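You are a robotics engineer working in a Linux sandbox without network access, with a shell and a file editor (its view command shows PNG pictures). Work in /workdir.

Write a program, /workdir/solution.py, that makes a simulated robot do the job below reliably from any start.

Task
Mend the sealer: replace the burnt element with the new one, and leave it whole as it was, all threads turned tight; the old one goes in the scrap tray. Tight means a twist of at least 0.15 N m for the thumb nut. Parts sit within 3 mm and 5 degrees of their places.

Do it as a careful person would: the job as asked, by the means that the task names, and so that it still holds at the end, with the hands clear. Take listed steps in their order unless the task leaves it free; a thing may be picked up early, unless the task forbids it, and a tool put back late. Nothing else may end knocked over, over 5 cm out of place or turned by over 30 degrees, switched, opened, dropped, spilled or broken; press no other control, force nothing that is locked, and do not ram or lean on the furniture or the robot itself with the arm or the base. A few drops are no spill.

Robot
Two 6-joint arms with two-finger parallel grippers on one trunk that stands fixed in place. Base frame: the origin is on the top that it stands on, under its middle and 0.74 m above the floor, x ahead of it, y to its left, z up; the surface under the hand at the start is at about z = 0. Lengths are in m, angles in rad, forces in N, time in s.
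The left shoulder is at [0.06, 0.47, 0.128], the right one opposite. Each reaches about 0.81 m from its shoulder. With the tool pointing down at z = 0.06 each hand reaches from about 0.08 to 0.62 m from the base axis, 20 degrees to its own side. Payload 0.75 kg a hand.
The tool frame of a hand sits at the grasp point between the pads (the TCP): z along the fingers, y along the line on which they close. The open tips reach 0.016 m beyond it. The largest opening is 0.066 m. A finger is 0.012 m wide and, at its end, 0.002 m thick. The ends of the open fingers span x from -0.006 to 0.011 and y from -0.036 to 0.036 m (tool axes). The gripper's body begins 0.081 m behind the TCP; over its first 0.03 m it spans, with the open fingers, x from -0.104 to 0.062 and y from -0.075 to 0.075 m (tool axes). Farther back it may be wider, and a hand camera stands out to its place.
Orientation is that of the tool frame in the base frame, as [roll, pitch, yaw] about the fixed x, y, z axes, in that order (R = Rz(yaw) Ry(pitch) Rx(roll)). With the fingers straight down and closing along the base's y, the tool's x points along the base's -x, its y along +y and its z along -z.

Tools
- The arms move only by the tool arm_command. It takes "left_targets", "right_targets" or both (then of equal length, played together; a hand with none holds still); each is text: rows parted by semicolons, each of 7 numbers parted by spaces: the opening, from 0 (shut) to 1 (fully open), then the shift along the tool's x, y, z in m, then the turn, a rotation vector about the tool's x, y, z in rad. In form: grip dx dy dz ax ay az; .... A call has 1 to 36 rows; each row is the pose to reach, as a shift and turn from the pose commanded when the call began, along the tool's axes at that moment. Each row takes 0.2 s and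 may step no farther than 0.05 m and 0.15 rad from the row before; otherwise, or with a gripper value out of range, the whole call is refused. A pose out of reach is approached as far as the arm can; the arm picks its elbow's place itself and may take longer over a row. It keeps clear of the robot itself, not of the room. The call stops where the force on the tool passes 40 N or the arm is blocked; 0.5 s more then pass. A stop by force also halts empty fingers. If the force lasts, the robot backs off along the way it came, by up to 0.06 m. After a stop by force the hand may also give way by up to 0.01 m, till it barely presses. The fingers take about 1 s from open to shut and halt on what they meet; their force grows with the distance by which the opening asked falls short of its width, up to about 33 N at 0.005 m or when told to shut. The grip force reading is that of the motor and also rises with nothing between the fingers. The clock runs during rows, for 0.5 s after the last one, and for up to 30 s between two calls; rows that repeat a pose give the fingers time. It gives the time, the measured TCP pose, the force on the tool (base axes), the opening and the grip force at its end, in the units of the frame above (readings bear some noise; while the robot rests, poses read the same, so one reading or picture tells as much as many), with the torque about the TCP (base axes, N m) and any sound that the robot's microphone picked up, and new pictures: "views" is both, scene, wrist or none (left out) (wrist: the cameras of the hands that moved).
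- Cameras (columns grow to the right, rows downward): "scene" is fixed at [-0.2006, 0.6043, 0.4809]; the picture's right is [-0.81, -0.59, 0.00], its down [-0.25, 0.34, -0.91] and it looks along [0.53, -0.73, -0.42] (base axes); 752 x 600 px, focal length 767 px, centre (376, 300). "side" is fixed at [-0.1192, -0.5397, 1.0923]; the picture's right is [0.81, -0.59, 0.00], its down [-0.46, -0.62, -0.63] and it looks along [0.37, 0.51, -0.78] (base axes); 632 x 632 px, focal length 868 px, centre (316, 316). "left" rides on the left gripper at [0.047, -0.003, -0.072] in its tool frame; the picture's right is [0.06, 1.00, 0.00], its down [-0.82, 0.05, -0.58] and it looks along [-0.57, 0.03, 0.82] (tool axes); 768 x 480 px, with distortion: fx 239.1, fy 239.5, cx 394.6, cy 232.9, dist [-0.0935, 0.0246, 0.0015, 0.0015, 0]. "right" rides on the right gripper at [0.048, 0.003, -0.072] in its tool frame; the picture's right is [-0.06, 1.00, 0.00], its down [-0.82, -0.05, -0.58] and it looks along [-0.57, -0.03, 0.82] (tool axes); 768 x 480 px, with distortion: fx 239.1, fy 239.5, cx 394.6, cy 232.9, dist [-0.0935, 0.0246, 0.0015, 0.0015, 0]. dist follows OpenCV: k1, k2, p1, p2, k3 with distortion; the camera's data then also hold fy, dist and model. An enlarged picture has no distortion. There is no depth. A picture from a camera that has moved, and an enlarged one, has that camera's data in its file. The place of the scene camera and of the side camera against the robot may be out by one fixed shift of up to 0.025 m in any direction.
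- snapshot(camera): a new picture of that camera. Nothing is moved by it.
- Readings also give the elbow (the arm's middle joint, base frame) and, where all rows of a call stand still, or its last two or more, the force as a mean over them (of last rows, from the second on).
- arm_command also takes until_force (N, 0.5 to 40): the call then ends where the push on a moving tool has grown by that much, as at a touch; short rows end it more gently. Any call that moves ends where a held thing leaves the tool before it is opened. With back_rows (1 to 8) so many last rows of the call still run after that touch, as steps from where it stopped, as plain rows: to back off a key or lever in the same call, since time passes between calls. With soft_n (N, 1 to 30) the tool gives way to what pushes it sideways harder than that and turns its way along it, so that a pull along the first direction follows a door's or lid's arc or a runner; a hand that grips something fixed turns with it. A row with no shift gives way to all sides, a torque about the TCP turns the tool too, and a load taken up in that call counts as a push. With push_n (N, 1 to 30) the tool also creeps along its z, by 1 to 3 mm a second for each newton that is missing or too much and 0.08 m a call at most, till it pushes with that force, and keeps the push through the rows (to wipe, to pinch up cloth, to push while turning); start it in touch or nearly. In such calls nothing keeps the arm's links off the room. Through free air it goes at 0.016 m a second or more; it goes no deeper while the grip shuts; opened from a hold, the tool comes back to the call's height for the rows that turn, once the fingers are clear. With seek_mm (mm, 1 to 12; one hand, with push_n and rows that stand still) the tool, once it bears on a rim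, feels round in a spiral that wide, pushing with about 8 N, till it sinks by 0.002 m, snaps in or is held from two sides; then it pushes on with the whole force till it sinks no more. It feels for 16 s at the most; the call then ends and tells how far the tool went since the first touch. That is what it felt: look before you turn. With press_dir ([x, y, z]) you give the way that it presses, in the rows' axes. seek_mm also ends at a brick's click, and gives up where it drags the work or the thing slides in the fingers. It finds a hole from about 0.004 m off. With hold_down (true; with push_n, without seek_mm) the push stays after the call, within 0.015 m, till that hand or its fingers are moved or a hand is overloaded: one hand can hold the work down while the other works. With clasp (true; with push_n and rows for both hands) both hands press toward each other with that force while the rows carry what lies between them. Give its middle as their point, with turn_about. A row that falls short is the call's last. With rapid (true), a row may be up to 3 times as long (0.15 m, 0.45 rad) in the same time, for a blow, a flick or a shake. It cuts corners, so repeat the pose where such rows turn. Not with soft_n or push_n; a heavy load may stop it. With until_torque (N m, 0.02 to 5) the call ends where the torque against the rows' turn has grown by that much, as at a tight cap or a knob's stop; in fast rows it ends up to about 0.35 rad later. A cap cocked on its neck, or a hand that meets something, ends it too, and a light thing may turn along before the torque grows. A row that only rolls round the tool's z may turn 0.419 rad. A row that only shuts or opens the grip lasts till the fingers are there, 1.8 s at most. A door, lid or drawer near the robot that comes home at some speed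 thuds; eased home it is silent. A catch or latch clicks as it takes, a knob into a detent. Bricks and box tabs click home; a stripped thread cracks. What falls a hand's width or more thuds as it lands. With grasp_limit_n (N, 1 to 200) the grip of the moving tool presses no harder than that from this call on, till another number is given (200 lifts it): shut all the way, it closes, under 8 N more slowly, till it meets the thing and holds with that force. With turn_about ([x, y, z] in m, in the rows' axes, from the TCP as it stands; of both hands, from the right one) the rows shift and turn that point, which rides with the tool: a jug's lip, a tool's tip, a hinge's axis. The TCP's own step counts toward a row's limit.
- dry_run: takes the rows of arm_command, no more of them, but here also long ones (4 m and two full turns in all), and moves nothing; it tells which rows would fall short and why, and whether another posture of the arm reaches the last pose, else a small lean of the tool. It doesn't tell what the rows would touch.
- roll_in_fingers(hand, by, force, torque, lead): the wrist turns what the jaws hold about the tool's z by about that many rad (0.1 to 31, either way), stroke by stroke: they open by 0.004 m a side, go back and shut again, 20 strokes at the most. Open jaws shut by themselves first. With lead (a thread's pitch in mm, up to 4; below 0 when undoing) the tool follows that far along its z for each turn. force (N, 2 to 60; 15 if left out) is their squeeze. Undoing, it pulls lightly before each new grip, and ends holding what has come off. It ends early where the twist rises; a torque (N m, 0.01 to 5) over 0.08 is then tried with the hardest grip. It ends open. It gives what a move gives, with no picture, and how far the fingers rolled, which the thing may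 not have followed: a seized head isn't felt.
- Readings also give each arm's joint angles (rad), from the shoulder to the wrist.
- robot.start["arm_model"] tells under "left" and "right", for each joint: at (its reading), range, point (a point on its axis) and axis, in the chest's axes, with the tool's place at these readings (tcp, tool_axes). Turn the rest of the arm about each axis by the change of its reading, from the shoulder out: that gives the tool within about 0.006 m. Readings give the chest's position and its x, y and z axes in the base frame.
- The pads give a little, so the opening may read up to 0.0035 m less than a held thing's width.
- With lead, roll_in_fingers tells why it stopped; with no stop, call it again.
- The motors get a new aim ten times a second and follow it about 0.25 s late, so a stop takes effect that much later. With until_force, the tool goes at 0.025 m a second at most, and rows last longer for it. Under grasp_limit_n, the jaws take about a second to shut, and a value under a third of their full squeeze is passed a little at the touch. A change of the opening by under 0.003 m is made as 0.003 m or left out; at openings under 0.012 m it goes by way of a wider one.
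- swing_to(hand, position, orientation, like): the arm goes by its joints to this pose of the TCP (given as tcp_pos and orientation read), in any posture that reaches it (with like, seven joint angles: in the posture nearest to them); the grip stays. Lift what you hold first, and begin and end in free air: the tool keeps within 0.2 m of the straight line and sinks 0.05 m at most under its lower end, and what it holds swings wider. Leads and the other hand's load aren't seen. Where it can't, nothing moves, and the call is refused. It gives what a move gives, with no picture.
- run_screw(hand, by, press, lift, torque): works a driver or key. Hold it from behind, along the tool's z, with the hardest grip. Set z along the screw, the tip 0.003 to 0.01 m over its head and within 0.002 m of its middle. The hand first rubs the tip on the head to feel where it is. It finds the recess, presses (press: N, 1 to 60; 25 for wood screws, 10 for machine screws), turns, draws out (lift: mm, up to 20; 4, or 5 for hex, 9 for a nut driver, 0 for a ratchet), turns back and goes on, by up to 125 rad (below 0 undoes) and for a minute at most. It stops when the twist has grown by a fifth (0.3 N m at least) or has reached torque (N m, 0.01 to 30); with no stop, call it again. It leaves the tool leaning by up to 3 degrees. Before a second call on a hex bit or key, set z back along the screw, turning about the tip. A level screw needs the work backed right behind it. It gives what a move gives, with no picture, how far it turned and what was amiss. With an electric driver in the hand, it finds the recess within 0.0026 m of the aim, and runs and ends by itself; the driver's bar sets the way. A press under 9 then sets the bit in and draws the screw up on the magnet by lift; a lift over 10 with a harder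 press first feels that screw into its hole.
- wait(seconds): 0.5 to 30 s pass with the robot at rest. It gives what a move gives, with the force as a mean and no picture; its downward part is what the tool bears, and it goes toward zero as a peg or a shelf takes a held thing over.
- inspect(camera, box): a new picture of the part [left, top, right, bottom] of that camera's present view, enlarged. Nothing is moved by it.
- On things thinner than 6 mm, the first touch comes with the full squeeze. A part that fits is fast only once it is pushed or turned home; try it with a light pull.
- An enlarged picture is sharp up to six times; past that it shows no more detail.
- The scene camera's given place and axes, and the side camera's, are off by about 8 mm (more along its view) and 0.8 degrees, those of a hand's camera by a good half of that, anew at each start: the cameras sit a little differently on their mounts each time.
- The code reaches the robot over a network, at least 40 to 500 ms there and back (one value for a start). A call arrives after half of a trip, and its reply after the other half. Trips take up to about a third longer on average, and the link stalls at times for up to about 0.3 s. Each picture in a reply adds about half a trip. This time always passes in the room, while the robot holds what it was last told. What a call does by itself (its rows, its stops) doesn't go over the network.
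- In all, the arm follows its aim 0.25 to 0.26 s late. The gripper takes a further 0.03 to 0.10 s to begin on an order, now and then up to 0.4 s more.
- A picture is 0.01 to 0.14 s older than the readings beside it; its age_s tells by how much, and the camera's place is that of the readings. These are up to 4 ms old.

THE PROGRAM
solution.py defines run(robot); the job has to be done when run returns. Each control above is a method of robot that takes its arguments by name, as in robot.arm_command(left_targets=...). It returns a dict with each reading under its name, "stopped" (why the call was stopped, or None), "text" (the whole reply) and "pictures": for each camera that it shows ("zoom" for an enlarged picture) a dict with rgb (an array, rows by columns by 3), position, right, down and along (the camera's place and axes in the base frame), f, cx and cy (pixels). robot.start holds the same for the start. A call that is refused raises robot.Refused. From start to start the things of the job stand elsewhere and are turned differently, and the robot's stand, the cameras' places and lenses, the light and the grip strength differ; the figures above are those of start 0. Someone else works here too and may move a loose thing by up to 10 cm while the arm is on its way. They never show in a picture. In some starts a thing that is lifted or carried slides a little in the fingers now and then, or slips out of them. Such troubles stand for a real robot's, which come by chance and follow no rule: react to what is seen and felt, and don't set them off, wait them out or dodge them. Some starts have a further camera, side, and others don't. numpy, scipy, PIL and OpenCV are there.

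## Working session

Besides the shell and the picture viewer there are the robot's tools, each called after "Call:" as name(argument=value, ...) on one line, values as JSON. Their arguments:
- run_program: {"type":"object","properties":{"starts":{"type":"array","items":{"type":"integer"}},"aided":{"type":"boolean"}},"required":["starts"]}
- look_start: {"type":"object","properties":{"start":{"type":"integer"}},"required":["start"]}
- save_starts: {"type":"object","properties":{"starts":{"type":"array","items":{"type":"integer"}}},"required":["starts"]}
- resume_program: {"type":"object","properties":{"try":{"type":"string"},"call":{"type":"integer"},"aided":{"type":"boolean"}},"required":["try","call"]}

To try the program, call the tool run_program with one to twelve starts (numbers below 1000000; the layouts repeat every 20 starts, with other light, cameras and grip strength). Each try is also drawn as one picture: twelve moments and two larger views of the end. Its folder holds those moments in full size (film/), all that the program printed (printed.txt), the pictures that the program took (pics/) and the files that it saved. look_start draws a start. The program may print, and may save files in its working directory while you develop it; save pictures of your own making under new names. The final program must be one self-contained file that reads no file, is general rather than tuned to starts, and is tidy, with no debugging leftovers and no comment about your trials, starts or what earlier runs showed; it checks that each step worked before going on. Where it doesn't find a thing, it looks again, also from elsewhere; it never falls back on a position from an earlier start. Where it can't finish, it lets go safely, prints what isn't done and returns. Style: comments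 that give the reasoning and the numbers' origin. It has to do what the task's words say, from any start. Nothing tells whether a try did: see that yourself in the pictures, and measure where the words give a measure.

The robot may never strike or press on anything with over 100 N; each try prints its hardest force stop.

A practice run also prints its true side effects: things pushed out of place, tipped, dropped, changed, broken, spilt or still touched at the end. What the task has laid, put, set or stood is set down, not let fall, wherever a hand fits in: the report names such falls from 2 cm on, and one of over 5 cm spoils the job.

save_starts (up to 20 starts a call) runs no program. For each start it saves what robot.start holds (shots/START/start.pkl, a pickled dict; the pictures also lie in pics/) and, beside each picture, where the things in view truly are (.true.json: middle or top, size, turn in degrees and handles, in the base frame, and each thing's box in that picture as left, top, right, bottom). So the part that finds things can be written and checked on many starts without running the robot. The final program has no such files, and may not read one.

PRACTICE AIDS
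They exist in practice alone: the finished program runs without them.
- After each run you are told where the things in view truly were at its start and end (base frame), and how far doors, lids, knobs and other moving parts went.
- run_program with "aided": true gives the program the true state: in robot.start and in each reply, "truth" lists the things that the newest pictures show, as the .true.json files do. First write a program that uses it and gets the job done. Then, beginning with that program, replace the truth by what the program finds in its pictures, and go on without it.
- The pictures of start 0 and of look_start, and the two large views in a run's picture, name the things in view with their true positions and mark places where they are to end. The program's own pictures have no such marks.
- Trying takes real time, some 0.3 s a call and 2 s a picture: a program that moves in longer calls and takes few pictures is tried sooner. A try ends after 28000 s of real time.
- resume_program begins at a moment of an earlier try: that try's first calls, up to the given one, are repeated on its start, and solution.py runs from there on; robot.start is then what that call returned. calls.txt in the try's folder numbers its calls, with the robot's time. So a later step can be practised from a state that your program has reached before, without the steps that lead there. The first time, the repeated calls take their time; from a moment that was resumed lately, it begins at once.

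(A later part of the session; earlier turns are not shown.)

Call:
run_program(starts=[700,711,714,729,737,742,753,766,775,784], aided=true)

```text
start 700: the program ran to its end; ended at 1041 s after 589 calls; force stops 0; side effects: none; picture: runs/090_start700/film.png
truly, at the start (base frame, m): new element middle [0.432, 0.025, 0.021], turned -100.0 degrees; element cover middle [0.278, -0.015, 0.067], turned -90.0 degrees; thumb nut middle [0.263, 0.055, 0.07], turned -90.0 degrees; thumb nut middle [0.263, -0.085, 0.07], turned -90.0 degrees; burnt element middle [0.297, -0.015, 0.069], turned -90.0 degrees; scrap top [0.327, 0.225, 0.004], turned -90.0 degrees; spare sealer arm middle [0.297, -0.3, 0.25], turned to 125.0 degrees (shut 0.0, open 125.0); scrap tray middle [0.327, 0.225, 0.013], turned -90.0 degrees; spare sealer middle [0.291, -0.04, 0.056], turned -90.0 degrees; element rest middle [0.432, 0.025, 0.008], turned -100.0 degrees; leaflet middle [0.591, -0.052, 0.133], turned -91.0 degrees; bottle cap middle [0.237, 0.455, 0.011], turned 90.0 degrees; refill bottle middle [0.327, 0.515, 0.07], turned -168.0 degrees; refill bottle middle [0.412, 0.515, 0.07], turned -121.0 degrees; bottle cap middle [0.237, 0.515, 0.011], turned 90.0 degrees
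truly, at the end (base frame, m): new element middle [0.295, -0.015, 0.069], turned -90.0 degrees; element cover middle [0.278, -0.014, 0.067], turned -89.0 degrees; thumb nut middle [0.261, 0.055, 0.07], turned -36.0 degrees; thumb nut middle [0.262, -0.085, 0.07], turned -156.0 degrees; burnt element middle [0.326, 0.221, 0.009], turned 1.0 degrees; scrap top [0.327, 0.217, 0.004], turned -89.0 degrees; spare sealer arm middle [0.298, -0.3, 0.25], turned to 125.0 degrees (shut 0.0, open 125.0); spare sealer middle [0.29, -0.04, 0.056], turned -89.0 degrees; bottle cap middle [0.237, 0.455, 0.011], turned 90.0 degrees; scrap tray middle [0.327, 0.217, 0.013], turned -89.0 degrees; refill bottle middle [0.327, 0.515, 0.07], turned -168.0 degrees; bottle cap middle [0.237, 0.515, 0.011], turned 90.0 degrees; bottle cap middle [0.237, 0.575, 0.011], turned 90.0 degrees; refill bottle middle [0.412, 0.515, 0.07], turned -121.0 degrees; refill bottle middle [0.327, 0.6, 0.07], turned 98.0 degrees; element rest middle [0.432, 0.025, 0.008], turned -100.0 degrees
truly, parts that move: spare sealer arm turns from 0 (shut) to 125 (open) degrees: 125 at the start, 125 to 125 on the way, 125 at the end
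DONE

start 711: the program ran to its end; ended at 1035 s after 644 calls; force stops 0; side effects: none; picture: runs/090_start711/film.png
truly, at the start (base frame, m): new element middle [0.384, 0.044, 0.021], turned -94.0 degrees; element cover middle [0.278, -0.015, 0.067], turned -90.0 degrees; thumb nut middle [0.263, 0.055, 0.07], turned -90.0 degrees; thumb nut middle [0.263, -0.085, 0.07], turned -90.0 degrees; scrap top [0.327, 0.225, 0.004], turned -90.0 degrees; spare sealer arm middle [0.297, -0.3, 0.25], turned to 125.0 degrees (shut 0.0, open 125.0); spare sealer middle [0.291, -0.04, 0.056], turned -90.0 degrees; scrap tray middle [0.327, 0.225, 0.013], turned -90.0 degrees; element rest middle [0.384, 0.044, 0.008], turned -94.0 degrees; leaflet middle [0.629, -0.072, 0.133], turned -86.0 degrees; bottle cap middle [0.237, 0.455, 0.011], turned 90.0 degrees; refill bottle middle [0.327, 0.515, 0.07], turned -168.0 degrees; refill bottle middle [0.412, 0.515, 0.07], turned -121.0 degrees; bottle cap middle [0.237, 0.515, 0.011], turned 90.0 degrees
truly, at the end (base frame, m): new element middle [0.297, -0.014, 0.069], turned -90.0 degrees; element cover middle [0.279, -0.016, 0.067], turned -90.0 degrees; thumb nut middle [0.263, 0.055, 0.07], turned -54.0 degrees; thumb nut middle [0.263, -0.085, 0.07], turned -145.0 degrees; burnt element middle [0.328, 0.219, 0.009], turned 0.0 degrees; scrap top [0.327, 0.217, 0.004], turned -90.0 degrees; spare sealer arm middle [0.297, -0.3, 0.25], turned to 125.0 degrees (shut 0.0, open 125.0); spare sealer middle [0.291, -0.04, 0.056], turned -90.0 degrees; bottle cap middle [0.237, 0.455, 0.011], turned 90.0 degrees; scrap tray middle [0.327, 0.217, 0.013], turned -90.0 degrees; refill bottle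 middle [0.327, 0.515, 0.07], turned -168.0 degrees; bottle cap middle [0.237, 0.515, 0.011], turned 90.0 degrees; refill bottle middle [0.412, 0.515, 0.07], turned -121.0 degrees; bottle cap middle [0.237, 0.575, 0.011], turned 90.0 degrees; refill bottle middle [0.327, 0.6, 0.07], turned 98.0 degrees; element rest middle [0.384, 0.044, 0.008], turned -94.0 degrees
truly, parts that move: spare sealer arm turns from 0 (shut) to 125 (open) degrees: 125 at the start, 125 to 125 on the way, 125 at the end
SETBACK put the cover back : the right hand was stopped in row 7 (right hand): the held thing left the tool; the comman call 284
SETBACK screw the thumb nut at the hinge back on : the right hand was stopped in row 1 (right hand): the held thing left the tool; the comman call 461
DONE

start 714: the program ran to its end; ended at 929 s after 580 calls; force stops 0; side effects: none; picture: runs/090_start714/film.png
truly, at the start (base frame, m): new element middle [0.387, -0.095, 0.021], turned -96.0 degrees; element cover middle [0.278, -0.015, 0.067], turned -90.0 degrees; thumb nut middle [0.263, 0.055, 0.07], turned -90.0 degrees; thumb nut middle [0.263, -0.085, 0.07], turned -90.0 degrees; burnt element middle [0.297, -0.015, 0.069], turned -90.0 degrees; scrap top [0.327, 0.225, 0.004], turned -90.0 degrees; spare sealer arm middle [0.297, -0.3, 0.25], turned to 125.0 degrees (shut 0.0, open 125.0); spare sealer middle [0.291, -0.04, 0.056], turned -90.0 degrees; scrap tray middle [0.327, 0.225, 0.013], turned -90.0 degrees; element rest middle [0.387, -0.095, 0.008], turned -96.0 degrees; leaflet middle [0.602, -0.028, 0.133], turned -99.0 degrees; bottle cap middle [0.237, 0.455, 0.011], turned 90.0 degrees; refill bottle middle [0.327, 0.515, 0.07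], turned -168.0 degrees; refill bottle middle [0.412, 0.515, 0.07], turned -121.0 degrees; bottle cap middle [0.237, 0.515, 0.011], turned 90.0 degrees
truly, at the end (base frame, m): new element middle [0.294, -0.016, 0.069], turned -89.0 degrees; element cover middle [0.277, -0.015, 0.067], turned -89.0 degrees; thumb nut middle [0.26, 0.054, 0.07], turned -147.0 degrees; thumb nut middle [0.262, -0.086, 0.07], turned -127.0 degrees; burnt element middle [0.328, 0.234, 0.009], turned 0.0 degrees; scrap top [0.327, 0.23, 0.004], turned -90.0 degrees; spare sealer arm middle [0.298, -0.3, 0.25], turned to 125.0 degrees (shut 0.0, open 125.0); spare sealer middle [0.289, -0.04, 0.056], turned -89.0 degrees; bottle cap middle [0.237, 0.455, 0.011], turned 90.0 degrees; scrap tray middle [0.327, 0.23, 0.013], turned -90.0 degrees; bottle cap middle [0.237, 0.515, 0.011], turned 90.0 degrees; refill bottle middle [0.327, 0.515, 0.07], turned -168.0 degrees; element rest middle [0.387, -0.095, 0.008], turned -96.0 degrees; bottle cap middle [0.237, 0.575, 0.011], turned 90.0 degrees; refill bottle middle [0.412, 0.515, 0.07], turned -121.0 degrees; refill bottle middle [0.327, 0.6, 0.07], turned 98.0 degrees
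truly, parts that move: spare sealer arm turns from 0 (shut) to 125 (open) degrees: 125 at the start, 125 to 125 on the way, 125 at the end
DONE

start 729: the program ran to its end; ended at 849 s after 529 calls; force stops 0; side effects: none; picture: runs/090_start729/film.png
truly, at the start (base frame, m): new element middle [0.372, -0.149, 0.021], turned -84.0 degrees; element cover middle [0.228, -0.065, 0.067], turned -90.0 degrees; thumb nut middle [0.213, 0.005, 0.07], turned -90.0 degrees; thumb nut middle [0.213, -0.135, 0.07], turned -90.0 degrees; burnt element middle [0.247, -0.065, 0.069], turned -90.0 degrees; scrap top [0.277, 0.175, 0.004], turned -90.0 degrees; spare sealer arm middle [0.247, -0.35, 0.25], turned to 125.0 degrees (shut 0.0, open 125.0); spare sealer middle [0.241, -0.09, 0.056], turned -90.0 degrees; element rest middle [0.372, -0.149, 0.008], turned -84.0 degrees; scrap tray middle [0.277, 0.175, 0.013], turned -90.0 degrees; leaflet middle [0.531, -0.06, 0.133], turned -94.0 degrees; refill bottle middle [0.362, 0.465, 0.07], turned -121.0 degrees; bottle cap middle [0.187, 0.405, 0.011], turned 90.0 degrees; refill bottle middle [0.277, 0.465, 0.07], turned -168.0 degrees
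truly, at the end (base frame, m): new element middle [0.245, -0.065, 0.069], turned -90.0 degrees; element cover middle [0.227, -0.065, 0.067], turned -89.0 degrees; thumb nut middle [0.21, 0.004, 0.07], turned -141.0 degrees; thumb nut middle [0.212, -0.136, 0.07], turned -116.0 degrees; burnt element middle [0.278, 0.176, 0.009], turned 0.0 degrees; scrap top [0.277, 0.175, 0.004], turned -90.0 degrees; spare sealer arm middle [0.249, -0.35, 0.25], turned to 125.0 degrees (shut 0.0, open 125.0); spare sealer middle [0.239, -0.09, 0.056], turned -89.0 degrees; bottle cap middle [0.187, 0.405, 0.011], turned 90.0 degrees; scrap tray middle [0.277, 0.175, 0.013], turned -90.0 degrees; refill bottle middle [0.277, 0.465, 0.07], turned -168.0 degrees; bottle cap middle [0.187, 0.465, 0.011], turned 90.0 degrees; element rest middle [0.372, -0.149, 0.008], turned -84.0 degrees; bottle cap middle [0.187, 0.525, 0.011], turned 90.0 degrees; refill bottle middle [0.362, 0.465, 0.07], turned -121.0 degrees; refill bottle middle [0.277, 0.55, 0.07], turned 98.0 degrees
truly, parts that move: spare sealer arm turns from 0 (shut) to 125 (open) degrees: 125 at the start, 125 to 125 on the way, 125 at the end
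DONE

start 737: the program ran to its end; ended at 890 s after 577 calls; force stops 0; side effects: none; picture: runs/090_start737/film.png
truly, at the start (base frame, m): new element middle [0.336, -0.01, 0.021], turned -86.0 degrees; element cover middle [0.228, -0.065, 0.067], turned -90.0 degrees; thumb nut middle [0.213, 0.005, 0.07], turned -90.0 degrees; thumb nut middle [0.213, -0.135, 0.07], turned -90.0 degrees; burnt element middle [0.247, -0.065, 0.069], turned -90.0 degrees; scrap top [0.277, 0.175, 0.004], turned -90.0 degrees; spare sealer arm middle [0.247, -0.35, 0.25], turned to 125.0 degrees (shut 0.0, open 125.0); scrap tray middle [0.277, 0.175, 0.013], turned -90.0 degrees; element rest middle [0.336, -0.01, 0.008], turned -86.0 degrees; spare sealer middle [0.241, -0.09, 0.056], turned -90.0 degrees; leaflet middle [0.528, -0.137, 0.133], turned -85.0 degrees; refill bottle middle [0.362, 0.465, 0.07], turned -121.0 degrees; bottle cap middle [0.187, 0.405, 0.011], turned 90.0 degrees; refill bottle middle [0.277, 0.465, 0.07], turned -168.0 degrees; bottle cap middle [0.187, 0.465, 0.011], turned 90.0 degrees
truly, at the end (base frame, m): new element middle [0.245, -0.066, 0.069], turned -89.0 degrees; element cover middle [0.227, -0.065, 0.067], turned -89.0 degrees; thumb nut middle [0.21, 0.004, 0.07], turned -118.0 degrees; thumb nut middle [0.212, -0.136, 0.07], turned -142.0 degrees; burnt element middle [0.278, 0.17, 0.009], turned 2.0 degrees; scrap top [0.277, 0.168, 0.004], turned -88.0 degrees; spare sealer arm middle [0.248, -0.351, 0.25], turned to 125.0 degrees (shut 0.0, open 125.0); spare sealer middle [0.239, -0.091, 0.056], turned -89.0 degrees; bottle cap middle [0.187, 0.405, 0.011], turned 90.0 degrees; scrap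 tray middle [0.277, 0.168, 0.013], turned -88.0 degrees; refill bottle middle [0.277, 0.465, 0.07], turned -168.0 degrees; bottle cap middle [0.187, 0.465, 0.011], turned 90.0 degrees; bottle cap middle [0.187, 0.525, 0.011], turned 90.0 degrees; refill bottle middle [0.362, 0.465, 0.07], turned -121.0 degrees; refill bottle middle [0.277, 0.55, 0.07], turned 98.0 degrees; element rest middle [0.337, -0.01, 0.008], turned -86.0 degrees
truly, parts that move: spare sealer arm turns from 0 (shut) to 125 (open) degrees: 125 at the start, 125 to 125 on the way, 125 at the end
DONE

start 742: the program ran to its end; ended at 1022 s after 552 calls; force stops 0; side effects: none; picture: runs/090_start742/film.png
truly, at the start (base frame, m): new element middle [0.41, -0.1, 0.021], turned -89.0 degrees; element cover middle [0.278, -0.065, 0.067], turned -90.0 degrees; thumb nut middle [0.263, 0.005, 0.07], turned -90.0 degrees; thumb nut middle [0.263, -0.135, 0.07], turned -90.0 degrees; burnt element middle [0.297, -0.065, 0.069], turned -90.0 degrees; scrap top [0.327, 0.175, 0.004], turned -90.0 degrees; spare sealer arm middle [0.297, -0.35, 0.25], turned to 125.0 degrees (shut 0.0, open 125.0); spare sealer middle [0.291, -0.09, 0.056], turned -90.0 degrees; element rest middle [0.41, -0.1, 0.008], turned -89.0 degrees; scrap tray middle [0.327, 0.175, 0.013], turned -90.0 degrees; leaflet middle [0.567, -0.13, 0.133], turned -88.0 degrees; bottle cap middle [0.237, 0.405, 0.011], turned 90.0 degrees; refill bottle middle [0.327, 0.465, 0.07], turned -168.0 degrees; refill bottle middle [0.412, 0.465, 0.07], turned -121.0 degrees
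truly, at the end (base frame, m): new element middle [0.295, -0.066, 0.069], turned -90.0 degrees; element cover middle [0.278, -0.065, 0.067], turned -90.0 degrees; thumb nut middle [0.261, 0.004, 0.07], turned -87.0 degrees; thumb nut middle [0.262, -0.136, 0.07], turned -147.0 degrees; burnt element middle [0.33, 0.169, 0.009], turned 2.0 degrees; scrap top [0.327, 0.169, 0.004], turned -88.0 degrees; spare sealer arm middle [0.298, -0.35, 0.25], turned to 125.0 degrees (shut 0.0, open 125.0); spare sealer middle [0.29, -0.09, 0.056], turned -90.0 degrees; bottle cap middle [0.237, 0.405, 0.011], turned 90.0 degrees; scrap tray middle [0.327, 0.169, 0.013], turned -88.0 degrees; refill bottle middle [0.327, 0.465, 0.07], turned -168.0 degrees; bottle cap middle [0.237, 0.465, 0.011], turned 90.0 degrees; element rest middle [0.41, -0.1, 0.008], turned -90.0 degrees; bottle cap middle [0.237, 0.525, 0.011], turned 90.0 degrees; refill bottle middle [0.412, 0.465, 0.07], turned -121.0 degrees; refill bottle middle [0.327, 0.55, 0.07], turned 98.0 degrees
truly, parts that move: spare sealer arm turns from 0 (shut) to 125 (open) degrees: 125 at the start, 125 to 125 on the way, 125 at the end
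DONE

start 753: the program ran to its end; ended at 855 s after 501 calls; force stops 0; side effects: none; picture: runs/090_start753/film.png
truly, at the start (base frame, m): new element middle [0.426, -0.037, 0.021], turned -71.0 degrees; element cover middle [0.278, -0.065, 0.067], turned -90.0 degrees; thumb nut middle [0.263, 0.005, 0.07], turned -90.0 degrees; thumb nut middle [0.263, -0.135, 0.07], turned -90.0 degrees; burnt element middle [0.297, -0.065, 0.069], turned -90.0 degrees; scrap top [0.327, 0.175, 0.004], turned -90.0 degrees; spare sealer arm middle [0.297, -0.35, 0.25], turned to 125.0 degrees (shut 0.0, open 125.0); spare sealer middle [0.291, -0.09, 0.056], turned -90.0 degrees; scrap tray middle [0.327, 0.175, 0.013], turned -90.0 degrees; element rest middle [0.426, -0.037, 0.008], turned -71.0 degrees; leaflet middle [0.623, -0.126, 0.133], turned -93.0 degrees; bottle cap middle [0.237, 0.405, 0.011], turned 90.0 degrees; refill bottle middle [0.327, 0.465, 0.07], turned -168.0 degrees; refill bottle middle [0.412, 0.465, 0.07], turned -121.0 degrees; bottle cap middle [0.237, 0.465, 0.011], turned 90.0 degrees
truly, at the end (base frame, m): new element middle [0.295, -0.066, 0.069], turned -90.0 degrees; element cover middle [0.278, -0.064, 0.067], turned -90.0 degrees; thumb nut middle [0.261, 0.005, 0.07], turned 4.0 degrees; thumb nut middle [0.262, -0.135, 0.07], turned -144.0 degrees; burnt element middle [0.329, 0.176, 0.009], turned 0.0 degrees; scrap top [0.327, 0.175, 0.004], turned -90.0 degrees; spare sealer arm middle [0.298, -0.35, 0.25], turned to 125.0 degrees (shut 0.0, open 125.0); spare sealer middle [0.29, -0.09, 0.056], turned -90.0 degrees; bottle cap middle [0.237, 0.405, 0.011], turned 90.0 degrees; scrap tray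 middle [0.327, 0.175, 0.013], turned -90.0 degrees; refill bottle middle [0.327, 0.465, 0.07], turned -168.0 degrees; bottle cap middle [0.237, 0.465, 0.011], turned 90.0 degrees; bottle cap middle [0.237, 0.525, 0.011], turned 90.0 degrees; refill bottle middle [0.412, 0.465, 0.07], turned -121.0 degrees; refill bottle middle [0.327, 0.55, 0.07], turned 98.0 degrees; element rest middle [0.426, -0.037, 0.008], turned -71.0 degrees
truly, parts that move: spare sealer arm turns from 0 (shut) to 125 (open) degrees: 125 at the start, 125 to 125 on the way, 125 at the end
DONE

start 766: the program ran to its end; ended at 972 s after 595 calls; force stops 0; side effects: none; picture: runs/090_start766/film.png
truly, at the start (base frame, m): new element middle [0.412, -0.147, 0.021], turned -112.0 degrees; element cover middle [0.278, -0.065, 0.067], turned -90.0 degrees; thumb nut middle [0.263, 0.005, 0.07], turned -90.0 degrees; thumb nut middle [0.263, -0.135, 0.07], turned -90.0 degrees; burnt element middle [0.297, -0.065, 0.069], turned -90.0 degrees; scrap top [0.327, 0.175, 0.004], turned -90.0 degrees; spare sealer arm middle [0.297, -0.35, 0.25], turned to 125.0 degrees (shut 0.0, open 125.0); spare sealer middle [0.291, -0.09, 0.056], turned -90.0 degrees; element rest middle [0.412, -0.147, 0.008], turned -112.0 degrees; scrap tray middle [0.327, 0.175, 0.013], turned -90.0 degrees; leaflet middle [0.642, -0.185, 0.133], turned -87.0 degrees; bottle cap middle [0.237, 0.405, 0.011], turned 90.0 degrees; refill bottle middle [0.327, 0.465, 0.07], turned -168.0 degrees; refill bottle middle [0.412, 0.465, 0.07], turned -121.0 degrees; bottle cap middle [0.237, 0.465, 0.011], turned 90.0 degrees
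truly, at the end (base frame, m): new element middle [0.296, -0.065, 0.069], turned -90.0 degrees; element cover middle [0.278, -0.065, 0.067], turned -90.0 degrees; thumb nut middle [0.263, 0.005, 0.07], turned 149.0 degrees; thumb nut middle [0.263, -0.135, 0.07], turned -142.0 degrees; burnt element middle [0.33, 0.176, 0.009], turned 0.0 degrees; scrap top [0.327, 0.175, 0.004], turned -90.0 degrees; spare sealer arm middle [0.297, -0.35, 0.25], turned to 125.0 degrees (shut 0.0, open 125.0); spare sealer middle [0.291, -0.09, 0.056], turned -90.0 degrees; bottle cap middle [0.237, 0.405, 0.011], turned 90.0 degrees; scrap tray middle [0.327, 0.175, 0.013], turned -90.0 degrees; refill bottle middle [0.327, 0.465, 0.07], turned -168.0 degrees; bottle cap middle [0.237, 0.465, 0.011], turned 90.0 degrees; element rest middle [0.412, -0.147, 0.008], turned -112.0 degrees; bottle cap middle [0.237, 0.525, 0.011], turned 90.0 degrees; refill bottle middle [0.412, 0.465, 0.07], turned -121.0 degrees; refill bottle middle [0.327, 0.55, 0.07], turned 98.0 degrees
truly, parts that move: spare sealer arm turns from 0 (shut) to 125 (open) degrees: 125 at the start, 125 to 125 on the way, 125 at the end
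DONE

start 775: the program ran to its end; ended at 1241 s after 656 calls; force stops 0; side effects: none; picture: runs/090_start775/film.png
truly, at the start (base frame, m): new element middle [0.458, -0.044, 0.021], turned -91.0 degrees; element cover middle [0.278, -0.065, 0.067], turned -90.0 degrees; thumb nut middle [0.263, 0.005, 0.07], turned -90.0 degrees; thumb nut middle [0.263, -0.135, 0.07], turned -90.0 degrees; burnt element middle [0.297, -0.065, 0.069], turned -90.0 degrees; scrap top [0.327, 0.175, 0.004], turned -90.0 degrees; spare sealer arm middle [0.297, -0.35, 0.25], turned to 125.0 degrees (shut 0.0, open 125.0); spare sealer middle [0.291, -0.09, 0.056], turned -90.0 degrees; scrap tray middle [0.327, 0.175, 0.013], turned -90.0 degrees; element rest middle [0.458, -0.044, 0.008], turned -91.0 degrees; leaflet middle [0.624, -0.223, 0.133], turned -90.0 degrees; bottle cap middle [0.237, 0.405, 0.011], turned 90.0 degrees; refill bottle middle [0.327, 0.465, 0.07], turned -168.0 degrees
truly, at the end (base frame, m): new element middle [0.295, -0.066, 0.069], turned -89.0 degrees; element cover middle [0.278, -0.064, 0.067], turned -90.0 degrees; thumb nut middle [0.261, 0.005, 0.07], turned -140.0 degrees; thumb nut middle [0.262, -0.135, 0.07], turned -142.0 degrees; burnt element middle [0.327, 0.181, 0.009], turned -1.0 degrees; scrap top [0.326, 0.179, 0.004], turned -91.0 degrees; spare sealer arm middle [0.298, -0.35, 0.25], turned to 125.0 degrees (shut 0.0, open 125.0); spare sealer middle [0.29, -0.09, 0.056], turned -90.0 degrees; bottle cap middle [0.237, 0.405, 0.011], turned 90.0 degrees; scrap tray middle [0.326, 0.179, 0.013], turned -91.0 degrees; refill bottle middle [0.327, 0.465, 0.07], turned -168.0 degrees; bottle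 cap middle [0.237, 0.465, 0.011], turned 90.0 degrees; bottle cap middle [0.237, 0.525, 0.011], turned 90.0 degrees; refill bottle middle [0.412, 0.465, 0.07], turned -121.0 degrees; refill bottle middle [0.327, 0.55, 0.07], turned 98.0 degrees; bottle cap middle [0.237, 0.585, 0.011], turned 90.0 degrees
truly, parts that move: spare sealer arm turns from 0 (shut) to 125 (open) degrees: 125 at the start, 125 to 125 on the way, 125 at the end
SETBACK put the cover back : the cover is not where it was call 284
DONE

start 784: the program ran to its end; ended at 844 s after 501 calls; force stops 0; side effects: none; picture: runs/090_start784/film.png
truly, at the start (base frame, m): new element middle [0.418, -0.107, 0.021], turned -97.0 degrees; element cover middle [0.278, -0.065, 0.067], turned -90.0 degrees; thumb nut middle [0.263, 0.005, 0.07], turned -90.0 degrees; thumb nut middle [0.263, -0.135, 0.07], turned -90.0 degrees; burnt element middle [0.297, -0.065, 0.069], turned -90.0 degrees; scrap top [0.327, 0.175, 0.004], turned -90.0 degrees; spare sealer arm middle [0.297, -0.35, 0.25], turned to 125.0 degrees (shut 0.0, open 125.0); spare sealer middle [0.291, -0.09, 0.056], turned -90.0 degrees; element rest middle [0.418, -0.107, 0.008], turned -97.0 degrees; scrap tray middle [0.327, 0.175, 0.013], turned -90.0 degrees; leaflet middle [0.573, -0.133, 0.133], turned -93.0 degrees; bottle cap middle [0.237, 0.405, 0.011], turned 90.0 degrees; refill bottle middle [0.327, 0.465, 0.07], turned -168.0 degrees
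truly, at the end (base frame, m): new element middle [0.296, -0.066, 0.069], turned -90.0 degrees; element cover middle [0.279, -0.065, 0.067], turned -90.0 degrees; thumb nut middle [0.262, 0.005, 0.07], turned -146.0 degrees; thumb nut middle [0.263, -0.135, 0.07], turned -173.0 degrees; burnt element middle [0.33, 0.17, 0.009], turned 1.0 degrees; scrap top [0.327, 0.168, 0.004], turned -89.0 degrees; spare sealer arm middle [0.298, -0.35, 0.25], turned to 125.0 degrees (shut 0.0, open 125.0); spare sealer middle [0.29, -0.09, 0.056], turned -90.0 degrees; bottle cap middle [0.237, 0.405, 0.011], turned 90.0 degrees; scrap tray middle [0.327, 0.168, 0.013], turned -89.0 degrees; refill bottle middle [0.327, 0.465, 0.07], turned -168.0 degrees; bottle cap middle [0.237, 0.465, 0.011], turned 90.0 degrees; element rest middle [0.418, -0.107, 0.008], turned -97.0 degrees; bottle cap middle [0.237, 0.525, 0.011], turned 90.0 degrees; refill bottle middle [0.412, 0.465, 0.07], turned -121.0 degrees; refill bottle middle [0.327, 0.55, 0.07], turned 98.0 degrees
truly, parts that move: spare sealer arm turns from 0 (shut) to 125 (open) degrees: 125 at the start, 125 to 125 on the way, 125 at the end
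SETBACK screw the thumb nut at the hinge back on : the thumb nut at the hinge is not where it was call 392
DONE
```

```bash
cd /workdir; for r in runs/090_start*; do echo "== $r"; grep -h "DETOUR\|TIGHT ROUTE\|SLID\|NOT MOUNTED\|SETBACK\|SHORT\|SEALER MOVED\|STOP\|MISS\|over seat" $r/notes.txt | cut -c1-130; done; grep -c CLOSE runs/090_start*/notes.txt
```

```text
== runs/090_start700
  over seat [12.3] [ 0.8  0.2 -7.1]
  over seat [15.4] [ 8.9 21.7  3. ]
== runs/090_start711
  over seat [11.8] [ 4.2  7.7 -1.6]
  MISS thumb nut at the hinge 0.60 40 [-31.6 -66.7 107.8][0.2 -2.0 -160.0]  moved [-0.1 -0.0 0.0] held [0.0 0.0 0.0][0.0 0.0 0.0] 
  over seat [17.6] [-1.3 -2.1 -6.7]
  NOT MOUNTED [6.4] [-8.  12.9  5. ]
STOP stopped in row 7 (right hand): the held thing left the tool; the commanded pose is now the measured one []
SETBACK the right hand was stopped in row 7 (right hand): the held thing left the tool; the commanded pose is now the measured one
  SHORT [15.2]
  MISS thumb nut at the hinge 0.32 26 [-88.8 -100.9 42.3][-4.2 2.2 3.4]  moved [-1.1 -1.7 -3.4] held [0.0 0.0 0.0][0.0 0.0 0.0] TR
STOP stopped in row 1 (right hand): the held thing left the tool; the commanded pose is now the measured one []
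SETBACK the right hand was stopped in row 1 (right hand): the held thing left the tool; the commanded pose is now the measured one
== runs/090_start714
  over seat [12.3] [ 4.5  7.9 -1.7]
  over seat [10.7] [ 2.6  4.4 -4.7]
== runs/090_start729
  over seat [8.7] [ 1.   2.2 -6.8]
  over seat [11.3] [ 5.  13.9 -2.1]
== runs/090_start737
  over seat [11.4] [ 1.9  4.3 -4.6]
  over seat [12.2] [ 1.   2.6 -4.6]
  NOT MOUNTED [3.1] [-1.7 -3.8  5.2]
== runs/090_start742
  over seat [11.9] [ 0.4 -0.8 -6.6]
  over seat [14.1] [ 4.7 11.9 -0.4]
== runs/090_start753
  over seat [10.7] [-0.9  0.7 -7.5]
  over seat [14.9] [ 1.9  4.7 -4.7]
== runs/090_start766
  over seat [13.1] [ 2.9  5.6 -4. ]
  over seat [8.4] [-1.  -4.5 -7.4]
  over seat [13.8] [ 5.9 12.6 -1.8]
  SHORT [15.8]
  NOT MOUNTED [14.3] [ -4.8 -10.3  14.6]
== runs/090_start775
  over seat [11.7] [ 2.6  3.9 -4.5]
  over seat [9.2] [ 2.8  5.8 -3.9]
  MISS cover 0.46 92 [-120.2 37.1 19.0][0.1 -0.1 2.4]  moved [17.4 38.3 0.4]  TRUE [-142.0 72.0] top 19 yaw 3 tilt 0
SETBACK the cover is not where it was call 284
  NOT MOUNTED [2.9] [-4.2 -8.6  2.2]
  NOT MOUNTED [4.4] [-3.5 -9.   9.6]
== runs/090_start784
  over seat [9.6] [ 2.6  4.4 -5. ]
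  over seat [11.0] [ 6.  15.3  0.1]
  MISS thumb nut at the hinge 0.00 0 [-117.8 -140.5 18.0][0.0 0.0 78.0]  moved [0.0 0.0 -0.1]  TRUE [-102.0 -218.0] top 18 yaw 21 
SETBACK the thumb nut at the hinge is not where it was call 392
  TIGHT ROUTE [4.8] [-170.2 -221.0 148.3][-0.1 -0.3] [-101.5 -230.9 66.1][0.0 0.0]
  NOT MOUNTED [6.0] [-5.3 -8.4 10.8]
runs/090_start700/notes.txt:5
runs/090_start711/notes.txt:9
runs/090_start714/notes.txt:9
runs/090_start729/notes.txt:4
runs/090_start737/notes.txt:4
runs/090_start742/notes.txt:4
runs/090_start753/notes.txt:4
runs/090_start766/notes.txt:8
runs/090_start775/notes.txt:5
runs/090_start784/notes.txt:3
```

```bash
cd /workdir && python final.py && cmp solution.py solution_090.py
```

```text
undefined set()
unused {'run'}
unused attrs set()
2070 lines; over 120: 0 max 120
```

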